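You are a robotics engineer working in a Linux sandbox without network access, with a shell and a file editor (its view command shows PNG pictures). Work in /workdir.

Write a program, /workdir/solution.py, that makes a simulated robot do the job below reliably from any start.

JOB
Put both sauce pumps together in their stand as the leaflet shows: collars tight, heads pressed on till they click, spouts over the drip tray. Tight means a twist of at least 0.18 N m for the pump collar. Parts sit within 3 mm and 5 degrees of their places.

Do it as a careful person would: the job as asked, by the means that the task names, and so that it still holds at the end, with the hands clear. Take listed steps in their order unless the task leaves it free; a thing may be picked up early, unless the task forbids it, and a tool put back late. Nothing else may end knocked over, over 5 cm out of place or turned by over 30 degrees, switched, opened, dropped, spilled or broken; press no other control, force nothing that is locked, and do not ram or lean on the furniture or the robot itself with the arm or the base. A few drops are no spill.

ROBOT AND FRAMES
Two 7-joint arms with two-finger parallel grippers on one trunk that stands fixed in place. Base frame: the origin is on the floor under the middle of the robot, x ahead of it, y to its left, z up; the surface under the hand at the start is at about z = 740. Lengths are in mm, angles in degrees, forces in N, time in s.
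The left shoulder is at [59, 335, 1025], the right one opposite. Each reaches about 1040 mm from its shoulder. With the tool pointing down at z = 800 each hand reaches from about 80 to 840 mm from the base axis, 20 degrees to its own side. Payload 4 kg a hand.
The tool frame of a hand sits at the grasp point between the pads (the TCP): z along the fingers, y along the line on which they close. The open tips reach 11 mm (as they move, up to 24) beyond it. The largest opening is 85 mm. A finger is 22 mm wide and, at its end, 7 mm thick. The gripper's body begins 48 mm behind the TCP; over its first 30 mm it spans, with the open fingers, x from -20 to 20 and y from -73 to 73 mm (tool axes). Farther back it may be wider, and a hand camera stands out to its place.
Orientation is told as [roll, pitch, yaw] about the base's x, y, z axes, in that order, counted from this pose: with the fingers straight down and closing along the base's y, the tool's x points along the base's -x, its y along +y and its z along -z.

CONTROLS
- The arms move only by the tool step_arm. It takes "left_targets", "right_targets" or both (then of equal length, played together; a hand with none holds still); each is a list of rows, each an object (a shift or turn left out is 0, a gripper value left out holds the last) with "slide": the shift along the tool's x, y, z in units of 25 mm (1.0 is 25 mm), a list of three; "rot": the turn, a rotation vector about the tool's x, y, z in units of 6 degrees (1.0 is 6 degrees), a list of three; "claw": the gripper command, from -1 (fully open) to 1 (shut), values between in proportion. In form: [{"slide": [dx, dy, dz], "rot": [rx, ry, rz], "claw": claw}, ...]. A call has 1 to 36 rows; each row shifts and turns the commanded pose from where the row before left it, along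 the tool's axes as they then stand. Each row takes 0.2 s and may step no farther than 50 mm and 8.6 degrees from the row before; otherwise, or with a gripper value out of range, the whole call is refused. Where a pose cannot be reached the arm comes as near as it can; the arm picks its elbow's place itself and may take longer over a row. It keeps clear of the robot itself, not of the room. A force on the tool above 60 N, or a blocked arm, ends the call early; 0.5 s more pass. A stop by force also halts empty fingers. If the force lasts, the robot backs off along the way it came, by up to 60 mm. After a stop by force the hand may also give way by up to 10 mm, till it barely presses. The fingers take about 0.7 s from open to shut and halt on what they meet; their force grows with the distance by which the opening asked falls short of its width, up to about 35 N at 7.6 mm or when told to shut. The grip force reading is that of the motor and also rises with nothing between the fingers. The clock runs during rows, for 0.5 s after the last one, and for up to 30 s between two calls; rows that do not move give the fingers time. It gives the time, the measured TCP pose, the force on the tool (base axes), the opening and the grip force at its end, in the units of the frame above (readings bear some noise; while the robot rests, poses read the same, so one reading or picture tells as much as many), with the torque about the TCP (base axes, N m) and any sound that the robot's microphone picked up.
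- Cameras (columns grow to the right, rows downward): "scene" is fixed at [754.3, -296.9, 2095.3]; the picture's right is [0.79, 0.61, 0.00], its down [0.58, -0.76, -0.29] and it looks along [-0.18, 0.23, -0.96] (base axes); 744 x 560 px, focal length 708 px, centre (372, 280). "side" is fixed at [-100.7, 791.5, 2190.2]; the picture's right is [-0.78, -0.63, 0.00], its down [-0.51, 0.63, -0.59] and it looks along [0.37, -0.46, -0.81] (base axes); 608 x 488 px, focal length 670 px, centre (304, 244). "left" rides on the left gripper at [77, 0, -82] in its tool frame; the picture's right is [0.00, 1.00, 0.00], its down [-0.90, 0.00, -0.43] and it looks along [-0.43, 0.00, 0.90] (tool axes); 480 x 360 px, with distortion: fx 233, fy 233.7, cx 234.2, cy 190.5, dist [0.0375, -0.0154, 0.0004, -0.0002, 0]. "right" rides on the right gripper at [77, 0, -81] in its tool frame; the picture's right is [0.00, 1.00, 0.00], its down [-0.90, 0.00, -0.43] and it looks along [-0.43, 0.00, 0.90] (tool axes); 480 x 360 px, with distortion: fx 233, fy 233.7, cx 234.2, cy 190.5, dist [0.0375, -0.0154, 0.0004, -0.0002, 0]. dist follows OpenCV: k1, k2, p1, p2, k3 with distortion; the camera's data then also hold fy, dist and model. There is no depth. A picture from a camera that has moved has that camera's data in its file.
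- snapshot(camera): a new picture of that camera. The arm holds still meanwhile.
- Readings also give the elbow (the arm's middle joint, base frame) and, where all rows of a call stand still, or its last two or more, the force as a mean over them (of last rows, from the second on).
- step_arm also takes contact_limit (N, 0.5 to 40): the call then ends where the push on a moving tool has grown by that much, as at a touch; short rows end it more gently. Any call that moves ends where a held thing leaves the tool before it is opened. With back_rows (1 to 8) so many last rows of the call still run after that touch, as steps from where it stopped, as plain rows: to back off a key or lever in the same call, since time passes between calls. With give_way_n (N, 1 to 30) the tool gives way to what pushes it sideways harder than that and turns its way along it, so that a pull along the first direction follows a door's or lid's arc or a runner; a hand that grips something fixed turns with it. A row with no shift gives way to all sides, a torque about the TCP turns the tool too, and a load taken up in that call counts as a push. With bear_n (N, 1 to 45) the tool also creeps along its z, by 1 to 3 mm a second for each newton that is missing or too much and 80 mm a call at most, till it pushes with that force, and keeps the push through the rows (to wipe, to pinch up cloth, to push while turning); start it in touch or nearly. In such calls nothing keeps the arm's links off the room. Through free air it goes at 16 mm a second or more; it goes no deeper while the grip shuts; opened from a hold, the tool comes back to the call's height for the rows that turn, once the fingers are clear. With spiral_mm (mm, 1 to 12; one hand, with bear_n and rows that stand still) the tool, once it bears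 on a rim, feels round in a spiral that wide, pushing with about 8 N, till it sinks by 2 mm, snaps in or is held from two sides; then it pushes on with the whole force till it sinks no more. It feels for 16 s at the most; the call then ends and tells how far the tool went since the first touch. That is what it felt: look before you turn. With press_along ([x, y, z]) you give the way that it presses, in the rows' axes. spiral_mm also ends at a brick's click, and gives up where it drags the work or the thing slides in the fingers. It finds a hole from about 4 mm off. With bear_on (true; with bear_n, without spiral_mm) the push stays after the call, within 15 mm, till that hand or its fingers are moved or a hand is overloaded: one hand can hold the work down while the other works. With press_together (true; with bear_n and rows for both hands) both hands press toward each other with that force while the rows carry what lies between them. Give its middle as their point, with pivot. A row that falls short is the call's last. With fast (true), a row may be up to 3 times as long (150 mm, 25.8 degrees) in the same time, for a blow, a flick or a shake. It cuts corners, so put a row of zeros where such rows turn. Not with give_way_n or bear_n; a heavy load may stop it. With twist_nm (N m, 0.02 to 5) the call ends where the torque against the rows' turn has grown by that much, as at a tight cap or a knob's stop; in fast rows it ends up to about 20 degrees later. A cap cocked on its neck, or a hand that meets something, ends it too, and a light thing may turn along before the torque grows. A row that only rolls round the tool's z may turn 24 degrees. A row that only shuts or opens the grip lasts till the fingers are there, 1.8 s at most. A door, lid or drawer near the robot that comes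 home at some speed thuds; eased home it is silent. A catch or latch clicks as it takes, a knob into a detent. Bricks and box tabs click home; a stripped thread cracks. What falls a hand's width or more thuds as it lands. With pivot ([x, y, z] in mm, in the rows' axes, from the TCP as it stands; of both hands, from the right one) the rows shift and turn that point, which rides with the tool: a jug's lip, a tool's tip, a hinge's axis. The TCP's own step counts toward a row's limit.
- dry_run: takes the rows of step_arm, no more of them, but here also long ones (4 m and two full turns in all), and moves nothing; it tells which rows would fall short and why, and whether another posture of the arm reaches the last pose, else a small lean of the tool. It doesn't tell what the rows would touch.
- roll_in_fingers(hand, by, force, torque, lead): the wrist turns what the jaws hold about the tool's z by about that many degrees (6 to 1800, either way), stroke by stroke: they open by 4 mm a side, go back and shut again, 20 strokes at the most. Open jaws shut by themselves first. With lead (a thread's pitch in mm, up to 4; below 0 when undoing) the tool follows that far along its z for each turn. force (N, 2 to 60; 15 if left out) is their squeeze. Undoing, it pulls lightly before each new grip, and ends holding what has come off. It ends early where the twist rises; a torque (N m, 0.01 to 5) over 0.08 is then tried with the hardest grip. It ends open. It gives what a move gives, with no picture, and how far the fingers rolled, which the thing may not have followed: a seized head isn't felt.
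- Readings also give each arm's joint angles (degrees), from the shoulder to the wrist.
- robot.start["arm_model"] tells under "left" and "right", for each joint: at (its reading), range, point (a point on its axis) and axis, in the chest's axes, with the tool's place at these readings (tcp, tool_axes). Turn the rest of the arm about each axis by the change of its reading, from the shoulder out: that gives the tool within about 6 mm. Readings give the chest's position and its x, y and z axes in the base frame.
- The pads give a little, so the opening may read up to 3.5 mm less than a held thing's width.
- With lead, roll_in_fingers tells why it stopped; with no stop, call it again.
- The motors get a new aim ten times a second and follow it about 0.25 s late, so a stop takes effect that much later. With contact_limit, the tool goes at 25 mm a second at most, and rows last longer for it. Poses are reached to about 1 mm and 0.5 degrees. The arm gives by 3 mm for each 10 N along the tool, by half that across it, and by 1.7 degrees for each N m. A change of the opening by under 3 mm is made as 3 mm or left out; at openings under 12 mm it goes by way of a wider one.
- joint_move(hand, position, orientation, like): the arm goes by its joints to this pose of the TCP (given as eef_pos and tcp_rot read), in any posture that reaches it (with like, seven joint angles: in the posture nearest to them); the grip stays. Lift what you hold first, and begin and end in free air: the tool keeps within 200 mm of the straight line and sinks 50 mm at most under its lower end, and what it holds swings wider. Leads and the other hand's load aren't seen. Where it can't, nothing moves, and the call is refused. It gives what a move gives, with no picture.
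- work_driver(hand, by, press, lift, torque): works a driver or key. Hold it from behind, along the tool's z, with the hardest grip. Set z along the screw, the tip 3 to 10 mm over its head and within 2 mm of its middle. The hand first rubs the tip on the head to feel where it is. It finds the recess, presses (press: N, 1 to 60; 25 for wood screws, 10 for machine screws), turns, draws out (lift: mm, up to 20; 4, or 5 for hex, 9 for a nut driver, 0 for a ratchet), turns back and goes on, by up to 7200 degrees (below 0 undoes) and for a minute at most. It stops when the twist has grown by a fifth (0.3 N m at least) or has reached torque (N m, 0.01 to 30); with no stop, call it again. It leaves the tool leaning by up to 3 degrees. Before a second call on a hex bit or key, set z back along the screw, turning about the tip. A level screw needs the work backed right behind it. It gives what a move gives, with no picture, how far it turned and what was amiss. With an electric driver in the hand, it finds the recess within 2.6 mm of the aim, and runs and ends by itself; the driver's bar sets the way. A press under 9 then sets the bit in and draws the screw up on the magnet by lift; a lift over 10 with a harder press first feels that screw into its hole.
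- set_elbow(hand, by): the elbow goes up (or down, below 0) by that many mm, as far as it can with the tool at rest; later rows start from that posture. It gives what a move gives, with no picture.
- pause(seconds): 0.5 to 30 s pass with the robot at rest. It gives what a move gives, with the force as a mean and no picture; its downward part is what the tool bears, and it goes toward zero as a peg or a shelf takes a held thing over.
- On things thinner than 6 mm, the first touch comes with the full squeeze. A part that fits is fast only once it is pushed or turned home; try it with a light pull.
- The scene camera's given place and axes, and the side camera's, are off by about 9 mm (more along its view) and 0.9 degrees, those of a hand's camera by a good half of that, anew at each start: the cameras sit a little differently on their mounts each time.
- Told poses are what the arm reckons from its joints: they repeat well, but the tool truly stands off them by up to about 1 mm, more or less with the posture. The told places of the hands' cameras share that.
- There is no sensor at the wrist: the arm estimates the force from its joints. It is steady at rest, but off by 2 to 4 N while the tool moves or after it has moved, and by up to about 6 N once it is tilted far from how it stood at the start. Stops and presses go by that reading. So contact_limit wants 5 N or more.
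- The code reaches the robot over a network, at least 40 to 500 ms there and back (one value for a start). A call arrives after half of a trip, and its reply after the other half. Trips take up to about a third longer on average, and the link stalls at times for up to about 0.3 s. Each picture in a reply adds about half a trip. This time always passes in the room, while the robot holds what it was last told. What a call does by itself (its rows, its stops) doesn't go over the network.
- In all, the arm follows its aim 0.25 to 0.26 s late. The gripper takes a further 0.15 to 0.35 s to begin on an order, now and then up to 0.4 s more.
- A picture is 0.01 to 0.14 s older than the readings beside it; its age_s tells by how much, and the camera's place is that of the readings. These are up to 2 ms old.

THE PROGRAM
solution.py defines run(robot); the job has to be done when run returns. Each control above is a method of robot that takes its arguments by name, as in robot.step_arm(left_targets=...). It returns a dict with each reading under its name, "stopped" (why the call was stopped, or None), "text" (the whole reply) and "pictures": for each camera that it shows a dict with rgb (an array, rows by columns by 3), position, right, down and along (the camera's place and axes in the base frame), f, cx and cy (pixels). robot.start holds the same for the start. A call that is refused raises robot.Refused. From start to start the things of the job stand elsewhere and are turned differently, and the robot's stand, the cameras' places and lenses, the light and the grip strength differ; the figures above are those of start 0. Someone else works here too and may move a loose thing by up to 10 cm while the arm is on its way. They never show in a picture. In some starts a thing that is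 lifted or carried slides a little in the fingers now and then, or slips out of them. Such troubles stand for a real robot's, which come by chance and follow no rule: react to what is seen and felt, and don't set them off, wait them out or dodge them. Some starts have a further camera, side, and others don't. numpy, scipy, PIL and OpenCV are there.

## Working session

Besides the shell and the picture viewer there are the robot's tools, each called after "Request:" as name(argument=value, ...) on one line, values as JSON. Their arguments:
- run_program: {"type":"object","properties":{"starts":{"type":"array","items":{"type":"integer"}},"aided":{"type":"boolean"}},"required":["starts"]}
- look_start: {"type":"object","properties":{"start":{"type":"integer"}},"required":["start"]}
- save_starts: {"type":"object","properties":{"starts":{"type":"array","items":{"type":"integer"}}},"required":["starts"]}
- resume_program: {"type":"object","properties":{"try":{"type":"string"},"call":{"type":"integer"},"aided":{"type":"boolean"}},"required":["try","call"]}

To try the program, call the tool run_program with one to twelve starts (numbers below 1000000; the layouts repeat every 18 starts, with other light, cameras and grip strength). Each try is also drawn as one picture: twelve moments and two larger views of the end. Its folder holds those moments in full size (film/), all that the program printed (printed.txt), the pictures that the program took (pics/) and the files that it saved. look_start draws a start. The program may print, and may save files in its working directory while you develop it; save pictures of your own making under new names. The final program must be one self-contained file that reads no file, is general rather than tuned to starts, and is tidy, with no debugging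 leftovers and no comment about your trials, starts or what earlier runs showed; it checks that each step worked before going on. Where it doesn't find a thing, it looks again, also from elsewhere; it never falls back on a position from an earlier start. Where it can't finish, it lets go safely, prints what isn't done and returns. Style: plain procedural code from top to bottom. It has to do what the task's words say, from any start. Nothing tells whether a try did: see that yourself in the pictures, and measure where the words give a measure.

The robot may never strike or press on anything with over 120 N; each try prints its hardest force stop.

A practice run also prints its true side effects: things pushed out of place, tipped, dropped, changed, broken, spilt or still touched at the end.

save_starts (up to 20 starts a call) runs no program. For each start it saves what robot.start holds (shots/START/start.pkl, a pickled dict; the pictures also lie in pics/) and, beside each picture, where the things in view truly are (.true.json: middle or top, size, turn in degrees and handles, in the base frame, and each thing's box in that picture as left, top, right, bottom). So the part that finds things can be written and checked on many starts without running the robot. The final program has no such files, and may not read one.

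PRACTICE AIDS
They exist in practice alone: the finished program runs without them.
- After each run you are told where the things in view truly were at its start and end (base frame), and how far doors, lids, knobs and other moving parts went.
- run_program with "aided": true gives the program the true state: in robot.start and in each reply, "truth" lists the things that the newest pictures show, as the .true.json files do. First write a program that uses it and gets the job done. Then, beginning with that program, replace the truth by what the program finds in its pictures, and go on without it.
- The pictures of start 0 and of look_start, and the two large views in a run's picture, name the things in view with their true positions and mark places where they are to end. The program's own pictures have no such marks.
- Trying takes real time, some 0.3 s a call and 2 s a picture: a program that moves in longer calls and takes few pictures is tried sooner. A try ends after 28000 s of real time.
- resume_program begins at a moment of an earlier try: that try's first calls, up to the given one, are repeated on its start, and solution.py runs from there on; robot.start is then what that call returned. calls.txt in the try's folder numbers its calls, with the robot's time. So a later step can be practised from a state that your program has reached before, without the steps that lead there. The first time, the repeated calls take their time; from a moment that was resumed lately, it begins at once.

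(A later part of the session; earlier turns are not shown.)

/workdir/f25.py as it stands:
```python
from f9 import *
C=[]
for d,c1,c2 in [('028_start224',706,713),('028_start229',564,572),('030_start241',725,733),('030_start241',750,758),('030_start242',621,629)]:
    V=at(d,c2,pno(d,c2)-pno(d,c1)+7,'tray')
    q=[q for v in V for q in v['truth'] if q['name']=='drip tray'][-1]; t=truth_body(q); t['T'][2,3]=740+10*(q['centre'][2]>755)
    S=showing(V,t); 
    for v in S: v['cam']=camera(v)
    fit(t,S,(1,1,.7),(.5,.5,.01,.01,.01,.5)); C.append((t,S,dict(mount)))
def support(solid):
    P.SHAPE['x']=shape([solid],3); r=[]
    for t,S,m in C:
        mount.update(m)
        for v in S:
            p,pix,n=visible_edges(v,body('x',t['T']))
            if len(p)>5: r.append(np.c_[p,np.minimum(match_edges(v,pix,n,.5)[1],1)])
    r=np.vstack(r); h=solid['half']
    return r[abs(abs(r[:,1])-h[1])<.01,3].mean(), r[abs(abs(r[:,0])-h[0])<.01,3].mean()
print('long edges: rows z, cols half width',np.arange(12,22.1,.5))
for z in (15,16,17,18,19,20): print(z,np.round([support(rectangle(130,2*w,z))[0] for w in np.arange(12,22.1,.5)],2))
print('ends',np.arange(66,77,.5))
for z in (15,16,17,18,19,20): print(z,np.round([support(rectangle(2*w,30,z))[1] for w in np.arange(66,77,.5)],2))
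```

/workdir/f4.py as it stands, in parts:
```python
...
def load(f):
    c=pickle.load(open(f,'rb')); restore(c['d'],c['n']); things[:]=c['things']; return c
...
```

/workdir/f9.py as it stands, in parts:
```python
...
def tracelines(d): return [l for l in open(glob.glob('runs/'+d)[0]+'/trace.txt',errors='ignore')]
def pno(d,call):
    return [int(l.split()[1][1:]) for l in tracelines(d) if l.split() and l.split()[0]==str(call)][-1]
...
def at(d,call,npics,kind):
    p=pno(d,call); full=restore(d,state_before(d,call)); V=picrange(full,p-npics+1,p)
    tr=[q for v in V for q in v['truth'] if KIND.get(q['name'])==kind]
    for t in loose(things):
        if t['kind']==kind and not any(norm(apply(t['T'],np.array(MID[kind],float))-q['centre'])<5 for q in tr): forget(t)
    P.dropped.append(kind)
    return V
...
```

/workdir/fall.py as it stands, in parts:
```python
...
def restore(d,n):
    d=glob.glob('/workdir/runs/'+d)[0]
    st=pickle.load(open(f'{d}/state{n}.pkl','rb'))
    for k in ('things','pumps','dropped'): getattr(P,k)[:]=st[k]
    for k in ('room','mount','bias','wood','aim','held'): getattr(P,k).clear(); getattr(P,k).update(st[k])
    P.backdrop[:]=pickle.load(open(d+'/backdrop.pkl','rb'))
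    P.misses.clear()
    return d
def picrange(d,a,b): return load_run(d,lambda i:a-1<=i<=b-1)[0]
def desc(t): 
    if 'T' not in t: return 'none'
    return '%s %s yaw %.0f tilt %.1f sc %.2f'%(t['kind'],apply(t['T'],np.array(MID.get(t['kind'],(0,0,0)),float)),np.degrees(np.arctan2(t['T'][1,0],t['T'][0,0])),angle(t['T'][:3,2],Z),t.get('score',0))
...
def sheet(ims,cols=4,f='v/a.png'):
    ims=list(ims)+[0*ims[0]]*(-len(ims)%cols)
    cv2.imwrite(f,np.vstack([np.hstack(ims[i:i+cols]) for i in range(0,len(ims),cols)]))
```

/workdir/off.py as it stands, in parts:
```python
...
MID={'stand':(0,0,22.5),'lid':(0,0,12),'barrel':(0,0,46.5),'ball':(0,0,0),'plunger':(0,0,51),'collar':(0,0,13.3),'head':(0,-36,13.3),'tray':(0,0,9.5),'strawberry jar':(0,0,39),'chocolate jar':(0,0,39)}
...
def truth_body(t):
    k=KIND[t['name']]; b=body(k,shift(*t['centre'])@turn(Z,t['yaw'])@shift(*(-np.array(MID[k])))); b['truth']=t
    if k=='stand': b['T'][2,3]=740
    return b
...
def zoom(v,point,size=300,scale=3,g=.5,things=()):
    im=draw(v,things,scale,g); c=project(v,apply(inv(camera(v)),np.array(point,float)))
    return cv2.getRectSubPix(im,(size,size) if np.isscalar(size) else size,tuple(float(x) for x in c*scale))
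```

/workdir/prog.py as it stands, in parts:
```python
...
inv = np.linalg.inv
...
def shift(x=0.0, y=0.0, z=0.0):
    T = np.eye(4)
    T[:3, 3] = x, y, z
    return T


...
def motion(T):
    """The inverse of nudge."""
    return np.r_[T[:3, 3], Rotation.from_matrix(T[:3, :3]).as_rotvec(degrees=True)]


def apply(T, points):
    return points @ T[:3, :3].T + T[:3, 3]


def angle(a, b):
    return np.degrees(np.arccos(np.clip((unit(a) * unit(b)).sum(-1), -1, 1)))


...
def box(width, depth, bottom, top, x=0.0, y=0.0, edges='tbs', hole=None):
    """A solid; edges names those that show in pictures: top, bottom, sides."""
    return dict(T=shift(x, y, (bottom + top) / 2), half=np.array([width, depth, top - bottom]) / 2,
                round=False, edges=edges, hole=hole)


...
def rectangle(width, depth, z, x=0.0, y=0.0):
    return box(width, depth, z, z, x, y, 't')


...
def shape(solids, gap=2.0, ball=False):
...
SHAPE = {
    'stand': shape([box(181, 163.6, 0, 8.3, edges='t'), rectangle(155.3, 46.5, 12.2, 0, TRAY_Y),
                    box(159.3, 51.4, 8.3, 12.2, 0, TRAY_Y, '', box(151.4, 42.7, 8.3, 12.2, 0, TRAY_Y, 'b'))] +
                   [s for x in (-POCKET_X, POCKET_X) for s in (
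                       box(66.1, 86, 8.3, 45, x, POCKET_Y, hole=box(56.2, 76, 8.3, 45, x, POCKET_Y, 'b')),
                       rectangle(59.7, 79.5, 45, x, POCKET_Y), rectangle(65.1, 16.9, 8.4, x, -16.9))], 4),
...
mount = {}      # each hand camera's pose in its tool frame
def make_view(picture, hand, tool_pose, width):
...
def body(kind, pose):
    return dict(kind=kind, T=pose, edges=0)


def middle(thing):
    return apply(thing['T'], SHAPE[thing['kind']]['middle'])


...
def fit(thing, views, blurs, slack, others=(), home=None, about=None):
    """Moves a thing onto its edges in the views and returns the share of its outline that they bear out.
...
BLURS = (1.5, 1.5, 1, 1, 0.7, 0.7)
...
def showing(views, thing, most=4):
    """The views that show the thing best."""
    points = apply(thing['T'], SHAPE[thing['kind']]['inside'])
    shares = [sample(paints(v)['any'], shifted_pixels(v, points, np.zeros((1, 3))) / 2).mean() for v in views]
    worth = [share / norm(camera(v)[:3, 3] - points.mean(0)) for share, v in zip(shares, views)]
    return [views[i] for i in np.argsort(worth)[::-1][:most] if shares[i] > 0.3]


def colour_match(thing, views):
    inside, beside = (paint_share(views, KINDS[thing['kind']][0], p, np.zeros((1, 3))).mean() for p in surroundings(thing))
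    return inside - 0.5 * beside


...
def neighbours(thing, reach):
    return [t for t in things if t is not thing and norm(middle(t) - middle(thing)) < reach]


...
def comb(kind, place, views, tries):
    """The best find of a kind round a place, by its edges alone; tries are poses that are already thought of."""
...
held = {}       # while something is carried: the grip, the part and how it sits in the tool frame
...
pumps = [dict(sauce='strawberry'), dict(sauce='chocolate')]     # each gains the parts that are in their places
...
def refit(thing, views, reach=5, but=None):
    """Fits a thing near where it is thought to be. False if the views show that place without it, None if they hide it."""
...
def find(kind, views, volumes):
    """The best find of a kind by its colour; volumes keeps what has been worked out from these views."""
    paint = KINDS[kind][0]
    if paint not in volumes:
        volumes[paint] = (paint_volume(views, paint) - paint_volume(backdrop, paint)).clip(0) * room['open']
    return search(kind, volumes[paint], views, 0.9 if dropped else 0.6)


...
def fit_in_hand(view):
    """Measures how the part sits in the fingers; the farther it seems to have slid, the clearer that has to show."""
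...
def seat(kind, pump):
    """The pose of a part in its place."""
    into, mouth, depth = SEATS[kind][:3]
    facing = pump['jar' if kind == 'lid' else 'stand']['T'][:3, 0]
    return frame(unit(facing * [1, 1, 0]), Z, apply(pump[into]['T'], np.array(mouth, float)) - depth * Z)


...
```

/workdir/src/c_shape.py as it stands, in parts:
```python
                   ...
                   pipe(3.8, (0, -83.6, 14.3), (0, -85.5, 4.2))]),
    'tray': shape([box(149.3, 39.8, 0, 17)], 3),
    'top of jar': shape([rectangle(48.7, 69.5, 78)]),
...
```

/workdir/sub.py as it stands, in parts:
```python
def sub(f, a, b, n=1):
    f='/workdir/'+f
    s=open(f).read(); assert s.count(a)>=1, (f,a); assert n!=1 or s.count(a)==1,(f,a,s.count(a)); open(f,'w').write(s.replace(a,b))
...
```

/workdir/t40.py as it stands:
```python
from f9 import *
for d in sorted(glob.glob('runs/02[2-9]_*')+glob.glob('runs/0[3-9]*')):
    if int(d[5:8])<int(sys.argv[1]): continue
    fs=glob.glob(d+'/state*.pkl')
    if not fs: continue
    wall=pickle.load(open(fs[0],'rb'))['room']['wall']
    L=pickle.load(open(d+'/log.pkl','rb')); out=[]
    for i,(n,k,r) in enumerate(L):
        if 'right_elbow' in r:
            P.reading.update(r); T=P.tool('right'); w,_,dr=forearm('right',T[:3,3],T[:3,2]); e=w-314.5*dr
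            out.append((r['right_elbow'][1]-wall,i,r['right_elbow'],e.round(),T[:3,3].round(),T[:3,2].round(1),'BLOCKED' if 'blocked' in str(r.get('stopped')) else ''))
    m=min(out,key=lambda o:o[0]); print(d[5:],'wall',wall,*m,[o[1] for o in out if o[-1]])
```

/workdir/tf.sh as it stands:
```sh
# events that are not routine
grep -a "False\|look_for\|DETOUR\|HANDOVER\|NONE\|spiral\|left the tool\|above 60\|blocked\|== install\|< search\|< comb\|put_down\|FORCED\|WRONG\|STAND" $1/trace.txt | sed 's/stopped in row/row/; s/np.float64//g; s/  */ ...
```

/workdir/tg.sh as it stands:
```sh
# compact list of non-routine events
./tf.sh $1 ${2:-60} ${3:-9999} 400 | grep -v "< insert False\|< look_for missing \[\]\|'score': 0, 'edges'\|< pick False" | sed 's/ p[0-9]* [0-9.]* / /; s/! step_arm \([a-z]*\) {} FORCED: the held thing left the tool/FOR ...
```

```bash
cd /workdir && cat > f28.py <<'EOF'
from f9 import *
P.feasible=lambda plan:True
for d,c1,c2 in [('028_start224',706,713),('028_start229',564,572),('030_start241',725,733),('030_start241',750,758)]:
    V=at(d,c2,pno(d,c2)-pno(d,c1)+7,'tray')
    q=[q for v in V for q in v['truth'] if q['name']=='drip tray'][-1]
    f=find('tray',V[:7],{})
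    t=comb('tray',middle(f),V,[f]); print(d,desc(f),'|',desc(t),q['centre'],q['yaw'],q['tilt'])
EOF
python3 f28.py; ./tg.sh runs/030_start244 | tail -12; python3 t40.py 30
```

```text
028_start224 tray [ 301.2  -339.72  759.56] yaw 26 tilt 0.0 sc 0.89 | tray [ 301.58 -339.39  757.61] yaw 26 tilt 179.9 sc 0.78 [301.0, -339.0, 759.0] 26.0 0
028_start229 tray [ 352.11 -213.01  759.49] yaw 77 tilt 0.0 sc 0.78 | tray [ 353.05 -212.93  761.13] yaw -103 tilt 12.6 sc 0.85 [354.0, -213.0, 759.0] 77.0 0
030_start241 tray [ 289.99 -280.18  759.57] yaw 69 tilt 0.0 sc 0.84 | tray [ 290.39 -279.96  762.88] yaw -111 tilt 8.8 sc 0.80 [291.0, -280.0, 759.0] -111.0 0
030_start241 tray [ 290.13 -280.27  759.57] yaw 69 tilt 0.0 sc 0.85 | tray [ 290.38 -280.02  762.56] yaw -111 tilt 9.3 sc 0.81 [291.0, -280.0, 759.0] -111.0 0
 184 == install ball
 238 look_for missing ['ball']
 257 == install plunger
 268 FORCED right [] [528, -359, 971]
 270 put_down None
 288 search plunger [ 472. -396. 752] yaw -86 tilt 82 sc 0.63 | err [1. 1. 0] tyaw 93 ttilt 84
 297 comb plunger [ 472 -396 752] yaw -87 tilt 83 sc 0.56 | err [1 0 0] tyaw 93 ttilt 84 edges 688 at [ 470 -396. 752]
 337 == install collar
 341 ! step_arm right {} row 10 (right hand): the arm was blocked (forearm on something outside); the co [] [347, -172, 1023]
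 344 ! step_arm right {} row 5 (right hand): the arm was blocked (upper arm on something outside); the c [] [357, -166, 1053]
 347 ! step_arm right {} row 7 (right hand): the arm was blocked (upper arm on something outside); the c [] [358, -182, 1067]
 349 ! step_arm right {} row 5 (right hand): the arm was blocked (upper arm on something outside); the c [] [352, -208, 1056]
030_start240 wall -491.0 92.10000000000002 0 [180.8, -398.9, 1421.9] [ 160. -320. 1434.] [ 469. -274. 1085.] [ 0. -0. -1.]  []
030_start241 wall -491.0 105.0 721 [12.1, -386.0, 1439.0] [   1. -364. 1441.] [ 279. -250.  946.] [ 0.2  0.  -1. ]  []
030_start242 wall -536.0 107.0 0 [169.9, -429.0, 1419.1] [ 148. -328. 1436.] [ 451. -304. 1044.] [ 0. -0. -1.]  []
030_start243 wall -541.0 108.80000000000001 0 [225.1, -432.2, 1399.1] [ 178. -312. 1428.] [ 482. -252. 1064.] [ 0.  0. -1.]  []
030_start244 wall -491.0 53.0 344 [93.9, -438.0, 1430.0] [  19. -403. 1439.] [ 357. -166. 1054.] [ 0.6 -0.  -0.8] BLOCKED [341, 344, 347, 349]
030_start245 wall -491.0 73.19999999999999 0 [203.0, -417.8, 1411.0] [ 169. -316. 1431.] [ 476. -262. 1078.] [ 0.  0. -1.]  []
030_start246 wall -491.0 95.89999999999998 428 [16.9, -395.1, 1438.1] [  11. -388. 1440.] [ 234. -201.  946.] [ 0.2  0.  -1. ]  []
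030_start247 wall -536.0 153.10000000000002 41 [11.0, -382.9, 1438.9] [   2. -364. 1441.] [ 279. -250.  946.] [ 0.2  0.  -1. ]  []
030_start248 wall -491.0 98.0 0 [201.8, -393.0, 1416.0] [ 181. -314. 1427.] [ 475. -264. 1017.] [ 0.  0. -1.]  []
```

```bash
cd /workdir && sed -i "s/,('030_start242',621,629)//" f25.py && python3 f25.py && cat > f29.py <<'EOF'
from f9 import *
ims=[]
for d,c1,c2 in [('028_start229',564,572),('030_start241',725,733)]:
    V=at(d,c2,pno(d,c2)-pno(d,c1)+7,'tray')
    q=[q for v in V for q in v['truth'] if q['name']=='drip tray'][-1]; t=truth_body(q); t['T'][2,3]=750
    S=showing(V,t); fit(t,S,(1,1,.7),(.5,.5,.01,.01,.01,.5))
    ims+=[zoom(v,middle(t),(620,450),3,things=[t]) for v in S[:3]]
sheet(ims,3)
EOF
rm -f v/a.png; python3 f29.py
```

```text
long edges: rows z, cols half width [12.  12.5 13.  13.5 14.  14.5 15.  15.5 16.  16.5 17.  17.5 18.  18.5 19.  19.5 20.  20.5 21.  21.5 22. ]
15 [0.15 0.17 0.17 0.15 0.11 0.06 0.04 0.08 0.17 0.28 0.35 0.36 0.32 0.23 0.13 0.09 0.17 0.35 0.51 0.53 0.43]
16 [0.17 0.19 0.18 0.15 0.09 0.04 0.02 0.05 0.16 0.29 0.39 0.39 0.33 0.21 0.1  0.09 0.2  0.4  0.54 0.51 0.37]
17 [0.18 0.22 0.2  0.14 0.07 0.02 0.01 0.05 0.15 0.31 0.42 0.42 0.32 0.18 0.09 0.11 0.25 0.44 0.54 0.45 0.31]
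18 [0.19 0.24 0.2  0.11 0.05 0.01 0.01 0.04 0.15 0.32 0.45 0.44 0.3  0.16 0.1  0.16 0.31 0.47 0.5  0.38 0.25]
19 [0.2  0.25 0.2  0.1  0.03 0.01 0.01 0.05 0.16 0.33 0.45 0.43 0.28 0.15 0.13 0.22 0.37 0.46 0.43 0.32 0.22]
20 [0.21 0.24 0.18 0.09 0.03 0.01 0.02 0.07 0.18 0.33 0.43 0.39 0.27 0.17 0.18 0.28 0.4  0.42 0.35 0.26 0.19]
ends [66.  66.5 67.  67.5 68.  68.5 69.  69.5 70.  70.5 71.  71.5 72.  72.5 73.  73.5 74.  74.5 75.  75.5 76.  76.5]
15 [0.15 0.14 0.09 0.04 0.02 0.03 0.07 0.11 0.16 0.26 0.41 0.44 0.34 0.19 0.08 0.03 0.05 0.21 0.51 0.69 0.61 0.39]
16 [0.16 0.1  0.05 0.02 0.01 0.03 0.09 0.15 0.24 0.36 0.44 0.4  0.26 0.11 0.04 0.02 0.09 0.34 0.7  0.76 0.51 0.24]
17 [0.13 0.06 0.02 0.01 0.01 0.05 0.13 0.23 0.33 0.41 0.41 0.32 0.17 0.06 0.02 0.05 0.19 0.53 0.82 0.68 0.33 0.11]
18 [0.07 0.02 0.   0.   0.02 0.08 0.21 0.34 0.38 0.38 0.34 0.24 0.1  0.03 0.04 0.13 0.36 0.69 0.79 0.49 0.18 0.05]
19 [0.03 0.01 0.   0.01 0.05 0.17 0.34 0.39 0.35 0.32 0.28 0.18 0.07 0.04 0.11 0.28 0.52 0.72 0.64 0.32 0.1  0.03]
20 [0.01 0.   0.01 0.04 0.13 0.29 0.4  0.36 0.29 0.26 0.23 0.14 0.07 0.11 0.24 0.41 0.56 0.62 0.47 0.21 0.07 0.02]
```

View /workdir/v/a.png

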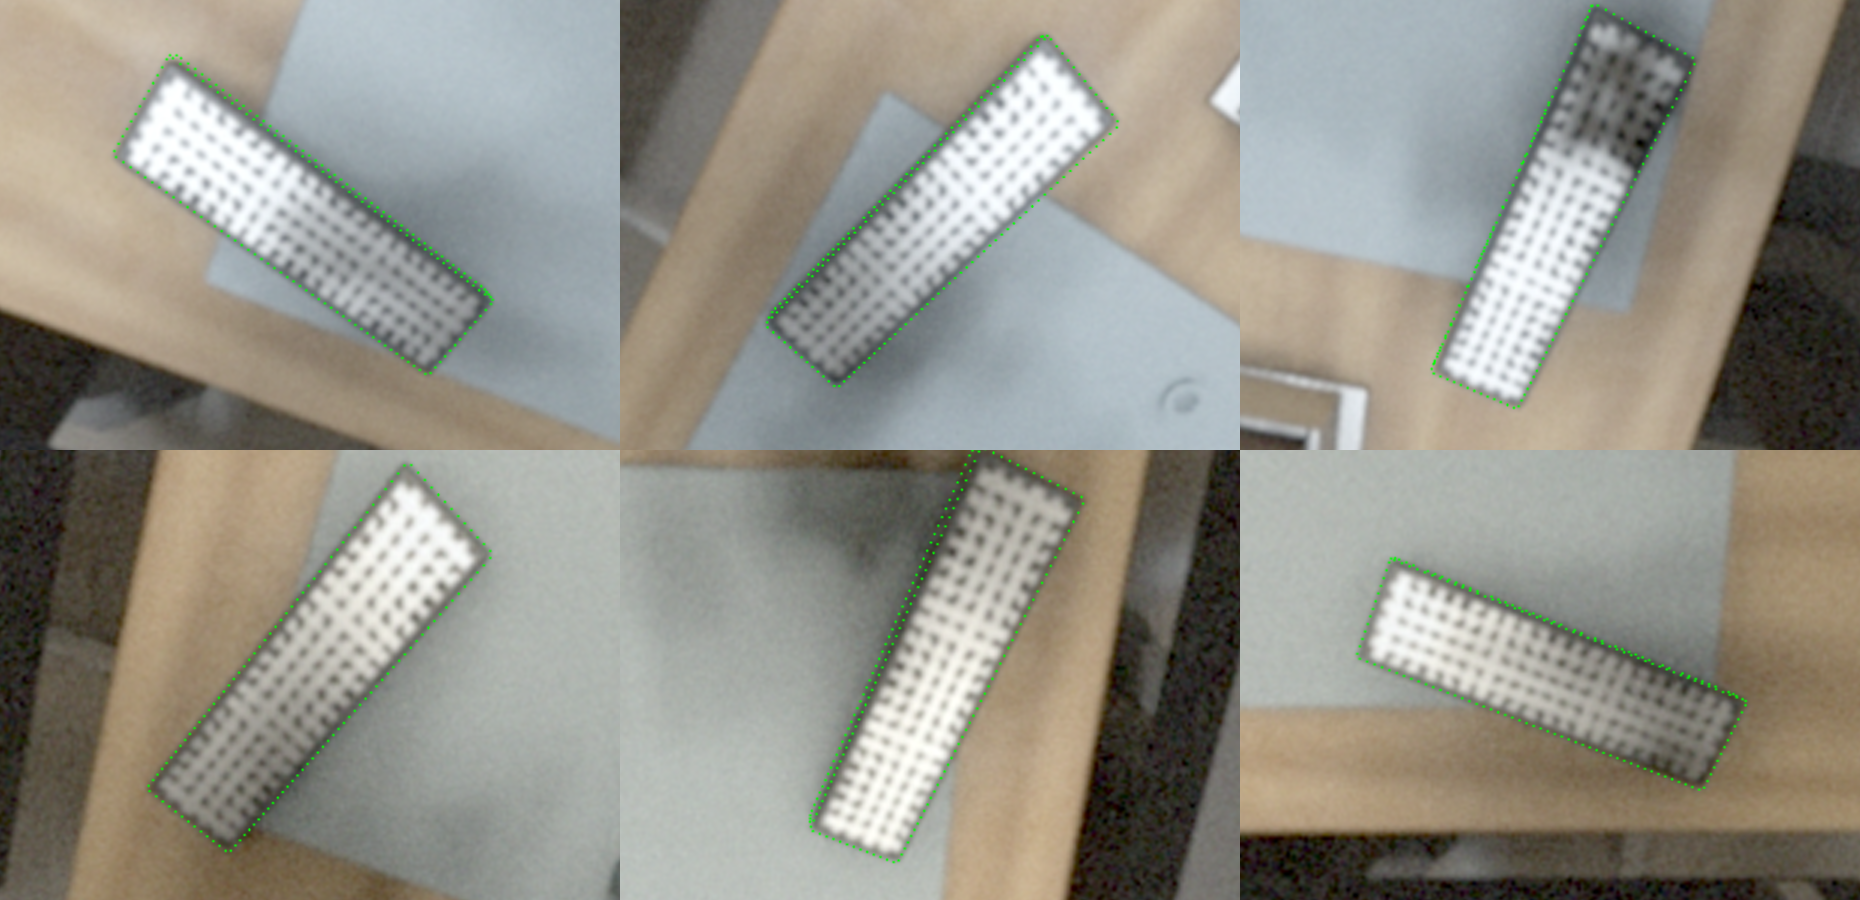

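```bash
cd /workdir && grep -l inhand *.py; cat t10.py par.sh; cat f21.py
```

```text
dev.py
f16.py
solution.py
t27.py
t28.py
t35.py
t36.py
from off import *
C=pickle.load(open('cal.pkl','rb')); BB=pickle.load(open('bodies.pkl','rb'))
def dist(a,b):
    return norm(middle(a)-middle(b)), angle(a['T'][:3,2],b['T'][:3,2])*(a['kind']!='ball')
for s in map(int,sys.argv[1:]):
    mount.clear(); bias.update({h:np.eye(4) for h in HANDS}); things.clear(); backdrop.clear()
    V,tr=load_run(rundir(s)); balance_white(V[0]); balance_white(V[10]); t0=time.time(); txt=''
    B=[truth_body(t) for t in tr]
    G=guesses('stand',(0,0),paint_volume(V[:1],'pale',10),12)
    R=[spot(body('stand',on_table(g['T'])),V[0]) for g in G[:8]]; sup,T=max(R,key=lambda r:r[0])
    eye=camera(V[0])[:3,3]; st=body('stand',on_table(shift(*(T[:3,3]-eye)*(TABLE-T[2,3])/(T[2,3]-eye[2]))@T))
    SV=V[0:4]+V[10:14]; s0=[]
    for v in SV:
        u,T=spot(st,v); s0.append(u); v['own']=inv(camera(v))@st['T']@inv(T)@camera(v)
    calibrate(SV,st); st['T']=on_table(st['T']); st['placed']=True; things.append(st)
    for v in V[4:10]+V[14:]: v['tool']=bias[v['hand']]@v['tool']
    for v in V: v.pop('paints',0)
    VV=V[0:1]+V[4:11]+V[14:20]
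    map_room(VV); vol={}
    for kind in missing(): things.append(find(kind,VV,vol))
    for f in things[1:]:
        k=f['kind']; b=[b for b in B if b['kind']==k]
        if b:
            q=min(b,key=lambda q:norm(middle(q)-middle(f)))['truth']; d=norm(apply(f['T'],np.array(MID[k]))-q['centre']),abs(angle(f['T'][:3,2],Z)-q['tilt'])*(k!='ball')
        else: d=(0,0)
        txt+=f" {k[:3]}{f['score']*100:.0f}"+('T%.0f'%angle(f['T'][:3,2],Z) if k not in FLAT and would_topple(f,neighbours(f,150)) else '')+(f"!!({d[0]:.0f},{d[1]:.0f})" if d[0]>2.5 or d[1]>5 else '')
    print(s,txt,'MISSING' if missing() else '',missing() or '',round(time.time()-t0),flush=True)
export OMP_NUM_THREADS=1 OPENBLAS_NUM_THREADS=1; python -c "import off"; python $1 $(seq 36 44) > /tmp/o1 2>&1 & sleep 2; python $1 $(seq 45 53) > /tmp/o2 2>&1; wait; cat /tmp/o1 /tmp/o2
from f9 import *
d='029_start232'
full=restore(d,474); V=picrange(full,125,127)
pump=pumps[0]; home=seat('tray',pump)
part=[t for t in things if t['kind']=='tray'][0]
ims=[]
for n in (1,2,3):
    views=V[:n]
    part.update(T=home,placed=True,score=0); seen=refit(part,views,3); print(n,seen,desc(part),motion(inv(home)@part['T']))
    tries=[body('tray',shift(z=z)@home) for z in (0,5)]
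    for t in tries:
        t['score']=fit(t,views,BLURS,(3,3,3,.05,4,4),neighbours(part,200),about=home@shift(z=8.5))+0.3*colour_match(t,views); print('   ',desc(t),motion(inv(home)@t['T']),t['edges'])
for v in V: ims.append(zoom(v,middle(part),(640,420),2.5,things=[]))
for v in V: ims.append(zoom(v,middle(part),(640,420),2.5,things=[part]))
sheet(ims,3)
```

```bash
cd /workdir && cat t27.py t28.py f16.py; python3 - <<'EOF'
import json,glob
f=glob.glob('shots/*/pics/*scene*.true.json')[:1] or glob.glob('shots/*/*.true.json')[:1]
print(f)
EOF
```

```text
from off import *
ims=[]
for s,n in ((102,101),(110,113),(110,112)):
    d=rundir(s); v=pic(d,n); IH=[x for x in pickle.load(open(d+'/inhand.pkl','rb')) if x[0]==n][0]
    b=body(IH[1],v['tool']@IH[2]); b2=body(IH[1],v['tool']@IH[4])
    ims.append(np.vstack([zoom(v,middle(b),(440,330),3,.9,t) for t in ([],[b],[b2])]))
cv2.imwrite('v/a.png',np.hstack(ims))
# collect in-hand samples (with pictures) of runs given
from off import *
S=[]
for d in sorted(sum([glob.glob('/workdir/runs/%s_*'%a) for a in sys.argv[1:]],[])):
    IH=pickle.load(open(d+'/inhand.pkl','rb'))
    st=pickle.load(open(sorted(glob.glob(d+'/state*.pkl'))[0],'rb')); mount.update(st['mount']); bias.update(st['bias']); wood.update(st['wood'])
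    L=pickle.load(open(d+'/log.pkl','rb')); pics=[]; last=None
    for n,k,r in L:
        if n=='snapshot': pics.append((k['camera'],r['pictures'][k['camera']],last,r.get('truth',[])))
        elif n!='dry_run': last=r
    files=[f for f in sorted(glob.glob(d+'/pics/*.png')) if not os.path.basename(f).startswith('000')]
    prev=None
    for n,kind,h0,pt,h1 in IH:
        h,p,rd,truth=pics[n-1]; P.reading.update(rd); T=tool(h)
        c=apply(T@h1,np.array(MID[kind],float))
        c2=[q for q in truth if KIND.get(q['name'])==kind]
        if c2:
            S.append(dict(d=d,n=n,kind=kind,h0=h0,pt=pt,h1=h1,q=min(c2,key=lambda q:norm(np.array(q['centre'])-c)),T=T,h=h,p=p,file=files[n-1],w=rd[h+'_width'],mount=mount[h].copy(),chained=prev is not None and np.allclose(prev,h0)))
        prev=h1
pickle.dump(S,open('ih.pkl','wb')); print(len(S))
from f9 import *
R={}; rng=np.random.default_rng(0); Fl=[]
for d in sorted(glob.glob('runs/022_*'))[int(sys.argv[1])::2]:
    Ls=tracelines(d[5:]); jobs=[]; n=None
    for i,l in enumerate(Ls):
        w=l.split()
        if '== install' in l: n=int(w[0]); kind=' '.join(w[5:])
        if '> insert' in l: jobs.append((n,kind,int(w[1][1:])+1))
    for n,kind,p in jobs:
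        full=restore(d[5:],n); v=picrange(full,p,p)[0]
        st=things[0]; c=[t for t in loose(things) if t['kind']==kind]
        ih=[h for h in pickle.load(open(full+'/inhand.pkl','rb')) if h[0]==p]
        if not ih: continue
        c[0]['T']=v['tool']@ih[0][4]
        s=dict(st); r=refit(s,[v],2,but=st); R.setdefault(kind.split()[-1],[]).append(round(s.get('score',-1),2))
        a=rng.choice([0,90,180,270,45,200]); D=st['T']@turn(Z,a)@shift(rng.uniform(15,60))@turn(Z,-a)@inv(st['T'])
        for t in things:
            if t.get('placed'): t['T']=D@t['T']
        s=dict(st); r=refit(s,[v],2,but=st); Fl.append(round(s.get('score',-1),2))
for k,v in R.items(): print(k,*sorted(v)[:5])
print('moved',*sorted(Fl)[-12:])
['shots/3/pics/000_scene.true.json']
```

```bash
cd /workdir && python3 t28.py 027 028 029 030 && cat > f30.py <<'EOF'
from f9 import *
MODELS={'old':shape([box(149.3, 39.8, 0, 17)], 3),'wide':shape([box(150,41.4,0,17)],3),'grille':shape([box(150,41.4,0,17),rectangle(141.4,34.6,17)],3)}
S=[s for s in pickle.load(open('ih.pkl','rb')) if s['kind']=='tray']
R={m:[] for m in MODELS}
for s in S:
    mount[s['h']]=s['mount']; p=dict(s['p']); p['rgb']=cv2.imread(s['file'])[:,:,::-1].copy()
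    v=make_view(p,s['h'],s['T'],s['w'])
    for m in MODELS:
        SHAPE['tray']=MODELS[m]
        part=body('tray',s['T']@s['h0']); held.clear(); held.update(part=part,sits=s['h0'].copy(),point=s['pt'],hand=s['h'])
        fit_in_hand(v); c=apply(part['T'],np.array(MID['tray'],float))
        yaw=np.degrees(np.arctan2(part['T'][1,0],part['T'][0,0]))
        R[m].append(np.r_[c-s['q']['centre'],(yaw-s['q']['yaw']+90)%180-90,angle(part['T'][:3,2],Z)-s['q']['tilt'],part['score']])
for m,r in R.items():
    r=np.array(r); print(m,len(r),'mean',r.mean(0),'sd',r.std(0),'max',abs(r).max(0))
for m in MODELS:
  SHAPE['tray']=MODELS[m]; print(m)
  for d,c1,c2 in [('028_start224',706,713),('028_start229',564,572),('030_start241',725,733),('030_start241',750,758)]:
    V=at(d,c2,pno(d,c2)-pno(d,c1)+7,'tray')
    q=[q for v in V for q in v['truth'] if q['name']=='drip tray'][-1]
    f=find('tray',V[:7],{})
    t=comb('tray',middle(f),V,[f]); print(d,desc(f),'|',desc(t),q['centre'],q['yaw'],q['tilt'])
EOF
python3 f30.py
```

```text
854
old 53 mean [ 0.4  -0.09  0.58  0.03 -3.29  0.7 ] sd [ 1.04  1.12  1.51  0.56 24.29  0.09] max [  2.75   3.56   6.62   2.3  177.88   0.93]
wide 53 mean [ 0.71 -0.17 -0.99 -0.15 -2.7   0.67] sd [ 1.48  2.12  3.2   0.96 24.49  0.1 ] max [  5.74   7.78  11.92   5.86 177.9    0.93]
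grille 53 mean [ 0.55 -0.09  0.44 -0.13 -3.37  0.57] sd [ 1.22  1.34  1.33  1.05 24.3   0.09] max [  3.66   3.92   6.69   5.86 177.84   0.8 ]
old
028_start224 tray [ 301.2  -339.72  759.56] yaw 26 tilt 0.0 sc 0.89 | tray [ 301.58 -339.39  757.61] yaw 26 tilt 179.9 sc 0.78 [301.0, -339.0, 759.0] 26.0 0
028_start229 tray [ 352.11 -213.01  759.49] yaw 77 tilt 0.0 sc 0.78 | tray [ 353.05 -212.93  761.13] yaw -103 tilt 12.6 sc 0.85 [354.0, -213.0, 759.0] 77.0 0
030_start241 tray [ 289.99 -280.18  759.57] yaw 69 tilt 0.0 sc 0.84 | tray [ 290.39 -279.96  762.88] yaw -111 tilt 8.8 sc 0.80 [291.0, -280.0, 759.0] -111.0 0
030_start241 tray [ 290.13 -280.27  759.57] yaw 69 tilt 0.0 sc 0.85 | tray [ 290.38 -280.02  762.56] yaw -111 tilt 9.3 sc 0.81 [291.0, -280.0, 759.0] -111.0 0
wide
028_start224 tray [ 300.83 -339.53  759.5 ] yaw 26 tilt 0.0 sc 0.85 | tray [ 301.45 -339.28  757.5 ] yaw -154 tilt 180.0 sc 0.85 [301.0, -339.0, 759.0] 26.0 0
028_start229 tray [ 352.82 -213.08  759.6 ] yaw 77 tilt 0.0 sc 0.80 | tray [ 353.41 -212.98  759.51] yaw 77 tilt 0.0 sc 0.96 [354.0, -213.0, 759.0] 77.0 0
030_start241 tray [ 289.88 -280.21  759.72] yaw 69 tilt 0.1 sc 0.80 | tray [ 290.33 -279.9   759.63] yaw 69 tilt 0.1 sc 0.88 [291.0, -280.0, 759.0] -111.0 0
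030_start241 tray [ 289.95 -280.32  759.59] yaw 69 tilt 0.0 sc 0.80 | tray [ 290.33 -279.98  757.51] yaw 69 tilt 180.0 sc 0.89 [291.0, -280.0, 759.0] -111.0 0
grille
028_start224 tray [ 300.76 -339.59  759.51] yaw 26 tilt 0.0 sc 0.75 | tray [ 301.48 -339.3   759.51] yaw 26 tilt 0.0 sc 0.81 [301.0, -339.0, 759.0] 26.0 0
028_start229 tray [ 353.   -213.03  759.65] yaw 77 tilt 0.0 sc 0.78 | tray [ 353.41 -212.88  759.53] yaw 77 tilt 0.0 sc 0.93 [354.0, -213.0, 759.0] 77.0 0
030_start241 tray [ 289.89 -280.19  759.66] yaw 69 tilt 0.0 sc 0.72 | tray [ 290.28 -279.89  759.52] yaw 69 tilt 0.0 sc 0.86 [291.0, -280.0, 759.0] -111.0 0
030_start241 tray [ 289.97 -280.34  759.61] yaw 69 tilt 0.0 sc 0.73 | tray [ 290.34 -279.94  759.51] yaw 69 tilt 0.0 sc 0.84 [291.0, -280.0, 759.0] -111.0 0
```

```bash
cd /workdir && python3 - <<'EOF'
s=open('f30.py').read()
s=s.replace("""'wide':shape([box(150,41.4,0,17)],3),'grille':shape([box(150,41.4,0,17),rectangle(141.4,34.6,17)],3)}""","""**{'g%s_%s_%s_%s'%(l,w,gw,z):shape([box(l,w,0,17),rectangle(gw+106.8,gw,z)],3) for l,w,gw,z in ((150,41.4,34.6,17),(150,40.6,34.6,17),(149.3,39.8,34.6,17),(150,40.6,34.6,18.5),(150,41,35.5,18.5),(150,40.6,35.5,17))}}""")
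s=s.replace("r=np.array(r); print(m,len(r),","r=np.array(r); r=r[abs(r[:,4])<90]; print(m,len(r),'med',np.median(abs(r),0),")
s=s.replace("for m in MODELS:\n  SHAPE","for i,s in enumerate(S):\n    if any(abs(R[m][i][:5]).max()>3.5 for m in MODELS): print(s['d'][-12:],s['n'],s['chained'],*[R[m][i][:5].round().astype(int) for m in list(MODELS)[:4]])\nfor m in list(MODELS)[2:4]:\n  SHAPE")
open('f30.py','w').write(s)
EOF
python3 f30.py
```

```text
old 52 med [0.61 0.73 0.79 0.29 0.39 0.69] mean [ 0.45 -0.1   0.55  0.04  0.07  0.7 ] sd [0.99 1.12 1.52 0.56 2.01 0.09] max [2.75 3.56 6.62 2.3  9.9  0.93]
g150_41.4_34.6_17 52 med [0.6  0.85 0.75 0.27 0.62 0.56] mean [ 0.6  -0.1   0.47 -0.12 -0.02  0.57] sd [1.2  1.36 1.33 1.06 2.23 0.09] max [ 3.66  3.92  6.69  5.86 12.53  0.8 ]
g150_40.6_34.6_17 52 med [0.65 0.77 0.78 0.28 0.45 0.59] mean [ 0.52 -0.05  0.69 -0.09 -0.09  0.59] sd [1.08 1.26 1.3  0.87 2.17 0.09] max [ 3.35  3.94  6.7   4.36 12.75  0.81]
g149.3_39.8_34.6_17 52 med [0.58 0.75 0.97 0.29 0.53 0.61] mean [ 0.37 -0.04  0.85  0.08 -0.04  0.61] sd [0.97 1.14 1.31 0.66 2.12 0.09] max [ 3.18  3.99  6.65  2.3  12.59  0.93]
g150_40.6_34.6_18.5 52 med [0.65 0.85 0.62 0.26 0.49 0.65] mean [ 0.57 -0.04  0.22 -0.11 -0.01  0.65] sd [1.08 1.24 1.66 0.82 2.35 0.09] max [ 2.94  3.91  7.24  4.36 12.7   0.82]
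g150_41_35.5_18.5 52 med [0.92 0.96 0.68 0.3  0.54 0.65] mean [ 0.75 -0.23 -0.8  -0.15  0.71  0.63] sd [1.35 1.62 2.94 0.99 2.95 0.09] max [ 4.2   5.62 10.61  5.12 11.75  0.8 ]
g150_40.6_35.5_17 52 med [0.65 0.84 0.86 0.34 0.48 0.6 ] mean [ 0.53 -0.    0.61 -0.08 -0.03  0.59] sd [1.07 1.24 1.35 0.86 2.16 0.09] max [ 3.3   3.81  6.67  4.36 12.32  0.81]
027_start218 30 False [1 1 1 0 5] [1 2 1 0 6] [1 1 1 0 6] [1 1 1 0 5]
027_start218 31 False [  -2    0    2    0 -178] [  -2    0   -1    0 -178] [  -2    0    1    0 -179] [  -2    0    2    0 -178]
027_start218 177 False [0 1 1 0 0] [ 0 -2  1 -3 -1] [-1  1  1 -3 -1] [0 1 1 0 0]
027_start220 188 False [0 1 2 0 0] [1 2 1 1 0] [0 2 1 1 0] [0 2 2 1 0]
027_start221 202 False [0 1 0 2 1] [ 0  2  0 -6 -3] [ 0  2  0 -4 -2] [0 1 0 2 1]
028_start230 115 True [ 0 -1  2  0  0] [ 1 -2  2  0  0] [ 1 -1  2  0  0] [ 1 -1  2  1  0]
029_start232 123 False [0 0 1 0 0] [0 0 0 0 1] [0 0 0 1 1] [0 0 0 1 0]
029_start233 124 False [ 3 -2  0  0  0] [ 4 -1  0  1  0] [3 0 0 1 1] [3 0 0 1 0]
029_start234 116 False [0 0 2 0 0] [ 0 -1  2 -1 -1] [0 0 2 0 0] [0 0 2 0 0]
029_start238 118 False [ 2 -3 -1  0  0] [ 4 -3 -1  0  0] [ 2 -3 -1  0  0] [ 0 -2  0  0  1]
029_start238 119 True [ 3 -4  0 -1  0] [ 3 -4  0 -1  0] [ 3 -4  0 -1  1] [ 2 -4  0 -1  1]
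030_start242 165 False [  0   0   3  -1 -10] [  0   0   4  -2 -13] [  0   0   4  -2 -13] [  0   0   5  -1 -13]
030_start242 178 False [ 0 -1 -6 -1  6] [1 1 1 0 1] [1 1 1 0 0] [1 1 1 0 0]
030_start242 179 True [ 0 -1 -7  0 -6] [ 0  0 -7  0 -6] [ 0  0 -7  0 -6] [ 0 -1 -7  0 -6]
030_start248 173 True [ 1 -1  1  0  1] [ 0 -1  1  0  1] [ 0 -1  1  0  1] [ 0 -1  1  0  1]
g150_40.6_34.6_17
028_start224 tray [ 300.89 -339.66  759.59] yaw 26 tilt 0.0 sc 0.79 | tray [ 301.47 -339.31  759.56] yaw 26 tilt 0.0 sc 0.81 [301.0, -339.0, 759.0] 26.0 0
028_start229 tray [ 352.93 -213.04  759.66] yaw 77 tilt 0.0 sc 0.79 | tray [ 353.43 -212.92  759.53] yaw 77 tilt 0.0 sc 0.89 [354.0, -213.0, 759.0] 77.0 0
030_start241 tray [ 290.02 -280.2   759.71] yaw 69 tilt 0.1 sc 0.76 | tray [ 290.26 -279.89  759.55] yaw 69 tilt 0.0 sc 0.84 [291.0, -280.0, 759.0] -111.0 0
030_start241 tray [ 290.08 -280.38  759.67] yaw 69 tilt 0.1 sc 0.77 | tray [ 290.31 -279.94  759.53] yaw 69 tilt 0.0 sc 0.82 [291.0, -280.0, 759.0] -111.0 0
g149.3_39.8_34.6_17
028_start224 tray [ 301.14 -339.67  759.63] yaw 26 tilt 0.0 sc 0.79 | tray [ 301.57 -339.32  759.6 ] yaw 26 tilt 0.0 sc 0.77 [301.0, -339.0, 759.0] 26.0 0
028_start229 tray [ 352.73 -213.02  759.62] yaw 77 tilt 0.0 sc 0.74 | tray [ 353.44 -212.89  759.57] yaw 77 tilt 0.0 sc 0.82 [354.0, -213.0, 759.0] 77.0 0
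030_start241 tray [ 290.11 -280.18  759.73] yaw 69 tilt 0.1 sc 0.76 | tray [ 290.22 -279.85  759.58] yaw 69 tilt 0.0 sc 0.79 [291.0, -280.0, 759.0] -111.0 0
030_start241 tray [ 290.19 -280.29  759.67] yaw 69 tilt 0.1 sc 0.76 | tray [ 290.25 -279.89  759.57] yaw 69 tilt 0.0 sc 0.78 [291.0, -280.0, 759.0] -111.0 0
```

```bash
cd /workdir && cat > p1.py <<'EOF'
from sub import *
sub('src/c_shape.py',"'tray': shape([box(149.3, 39.8, 0, 17)], 3)","'tray': shape([box(149.3, 39.8, 0, 17), rectangle(141.4, 34.6, 17)], 3)")
EOF
python3 p1.py; ./par.sh t10.py; cat > f31.py <<'EOF'
from f9 import *
for d in sorted(glob.glob('runs/02[89]_*')):
    Ls=tracelines(d[5:]); n=None; job=None
    for l in Ls:
        w=l.split()
        if '== install' in l: n=int(w[0]); kind=w[-1]
        if '> in_place' in l and kind=='tray': job=(n,int(w[1][1:])+1)
    if not job: continue
    full=restore(d[5:],job[0]); views=picrange(full,job[1],job[1]); home=seat('tray',pumps[0])
    part=[t for t in things if t['kind']=='tray'][0]
    part.update(T=home,placed=True,score=0); seen=refit(part,views,3); s=part['score']
    tries=[body('tray',shift(z=z)@home) for z in (0,5)]
    for t in tries: t['score']=fit(t,views,BLURS,(3,3,3,.05,4,4),neighbours(part,200),about=home@shift(z=8.5))+0.3*colour_match(t,views)
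    f=max(tries,key=lambda t:t['score'])
    print(d[5:],seen,round(s,2),motion(inv(home)@part['T']),round(f['score'],2),motion(inv(home)@f['T']))
EOF
python3 f31.py
```

```text
36  lef68 rig61 str84 cho70 tra75 lid92 lid82 hea87 hea85 col87 col87 bar80 bar74 plu75 plu62 bal97 bal92   31
37  lef49 rig74 str84 cho79 tra84 lid98 lid98 hea101 hea98 col106 col105 bar85 bar91 plu80 plu73 bal113 bal109   22
38  lef74 rig72 str90 cho85 tra77 lid101 lid97 hea99 hea96 col103 col99 bar92 bar88 plu79 plu77 bal113 bal110   23
39  lef77 rig78 str91 cho86 tra72 lid97 lid96 hea104 hea98 col108 col105 bar89 bar88 plu81 plu75 bal114 bal104   21
40  lef80 rig77 str88 cho85 tra78 lid98 lid97 hea106 hea102 col106 col102 bar94 bar83 plu80 plu74 bal117 bal110   22
41  lef83 rig70 str94 cho84 tra86 lid100 lid92 hea96 hea95 col108 col104 bar87 bar86 plu87 plu80 bal114 bal109   18
42  lef78 rig76 str90 cho82 tra82 lid100 lid94 hea104 hea98 col107 col97 bar89 bar89 plu80 plu81 bal120 bal102   20
43  lef77 rig74 str90 cho73 tra79 lid104 lid93 hea99 hea96 col103 col96 bar86 bar85 plu78 plu76 bal108 bal93   26
44  lef79 rig81 str84 cho68 tra75 lid95 lid94 hea93 hea94 col106 col96 bar88 bar81 plu69 plu67 bal105 bal103   24
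45  lef76 rig76 str82 cho76 tra79 lid96 lid91 hea99 hea98 col103 col90 bar85 bar84 plu77 plu69 bal116 bal97   26
46  lef72 rig79 str85 cho87 tra81 lid100 lid97 hea101 hea93 col109 col97 bar87 bar84 plu78 plu77 bal114 bal112   22
47  lef76 rig74 str92 cho82 tra80 lid101 lid97 hea104 hea91 col109 col103 bar95 bar92 plu85 plu79 bal112 bal111   19
48  lef84 rig77 str95 cho76 tra83 lid101 lid78 hea92 hea92 col110 col105 bar92 bar86 plu82 plu76 bal116 bal107   24
49  lef73 rig77 str85 cho82 tra83 lid92 lid88 hea86 hea83 col101 col87 bar80 bar78 plu74 plu64 bal102 bal99   24
50  lef69 rig82 str91 cho83 tra80 lid102 lid96 hea101 hea99 col107 col100 bar98 bar90 plu83 plu73 bal108 bal106   21
51  lef76 rig79 str90 cho74 tra76 lid95 lid86 hea95 hea91 col105 col94 bar88 bar84 plu77 plu71 bal111 bal94   26
52  lef80 rig72 str87 cho85 tra80 lid99 lid95 hea99 hea86 col106 col103 bar88 bar81 plu79 plu77 bal109 bal88   25
53  lef72 rig70 str87 cho87 tra75 lid97 lid93 hea101 hea90 col106 col89 bar91 bar81 plu74 plu71 bal110 bal100   24
028_start222 True 0.77 [ 1.51  0.77  0.01 -0.    0.    0.3 ] 0.73 [ 1.65  0.82  0.45 -0.    0.38  0.23]
028_start225 True 0.81 [ 1.85 -0.51  0.   -0.   -0.   -0.  ] 0.8 [ 2.32 -0.52  0.14 -0.   -0.05  0.  ]
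028_start227 True 0.8 [-1.7  -0.05  0.01  0.   -0.   -0.08] 0.83 [-2.81 -0.01  0.68  0.   -0.21 -0.1 ]
028_start230 True 0.89 [-0.07 -0.59  0.03  0.   -0.    0.28] 0.92 [ 1.96 -0.56  0.57  0.   -0.12  0.24]
029_start231 True 0.88 [ 1.15  1.16  0.    0.   -0.   -0.13] 0.86 [ 1.47  1.16  0.1   0.01 -0.04 -0.09]
029_start232 True 0.76 [-2.46 -0.42 -0.02  0.   -0.    0.23] 0.77 [-1.59 -0.47 -0.26  0.   -0.2   0.24]
029_start233 True 0.88 [ 2.4   0.74 -0.   -0.    0.    0.19] 0.78 [ 0.61 -0.73  4.73  0.    1.48  0.26]
029_start234 True 0.96 [-0.13 -0.32  0.02  0.   -0.   -0.36] 0.93 [ 0.39 -0.28  0.78  0.   -0.69 -0.32]
029_start235 True 0.92 [-0.73 -0.21  0.03  0.   -0.01 -0.02] 0.94 [-0.54 -0.16  0.79 -0.   -0.65  0.02]
029_start236 True 0.85 [-0.15  0.43  0.02 -0.   -0.   -0.15] 0.84 [ 2.15  0.25  0.7  -0.   -0.16  0.01]
029_start237 True 1.0 [ 1.37 -0.09  0.01  0.    0.    0.06] 0.96 [ 1.24 -0.06  0.34  0.    0.3   0.03]
029_start238 True 0.82 [ 2.55  2.78 -0.04  0.    0.    0.59] 0.65 [-7.75  1.93 -2.57  0.    0.87 -0.5 ]
029_start239 True 0.89 [ 2.44  0.8   0.    0.   -0.    0.11] 0.93 [ 1.16  0.84  0.48 -0.   -1.21  0.19]
```

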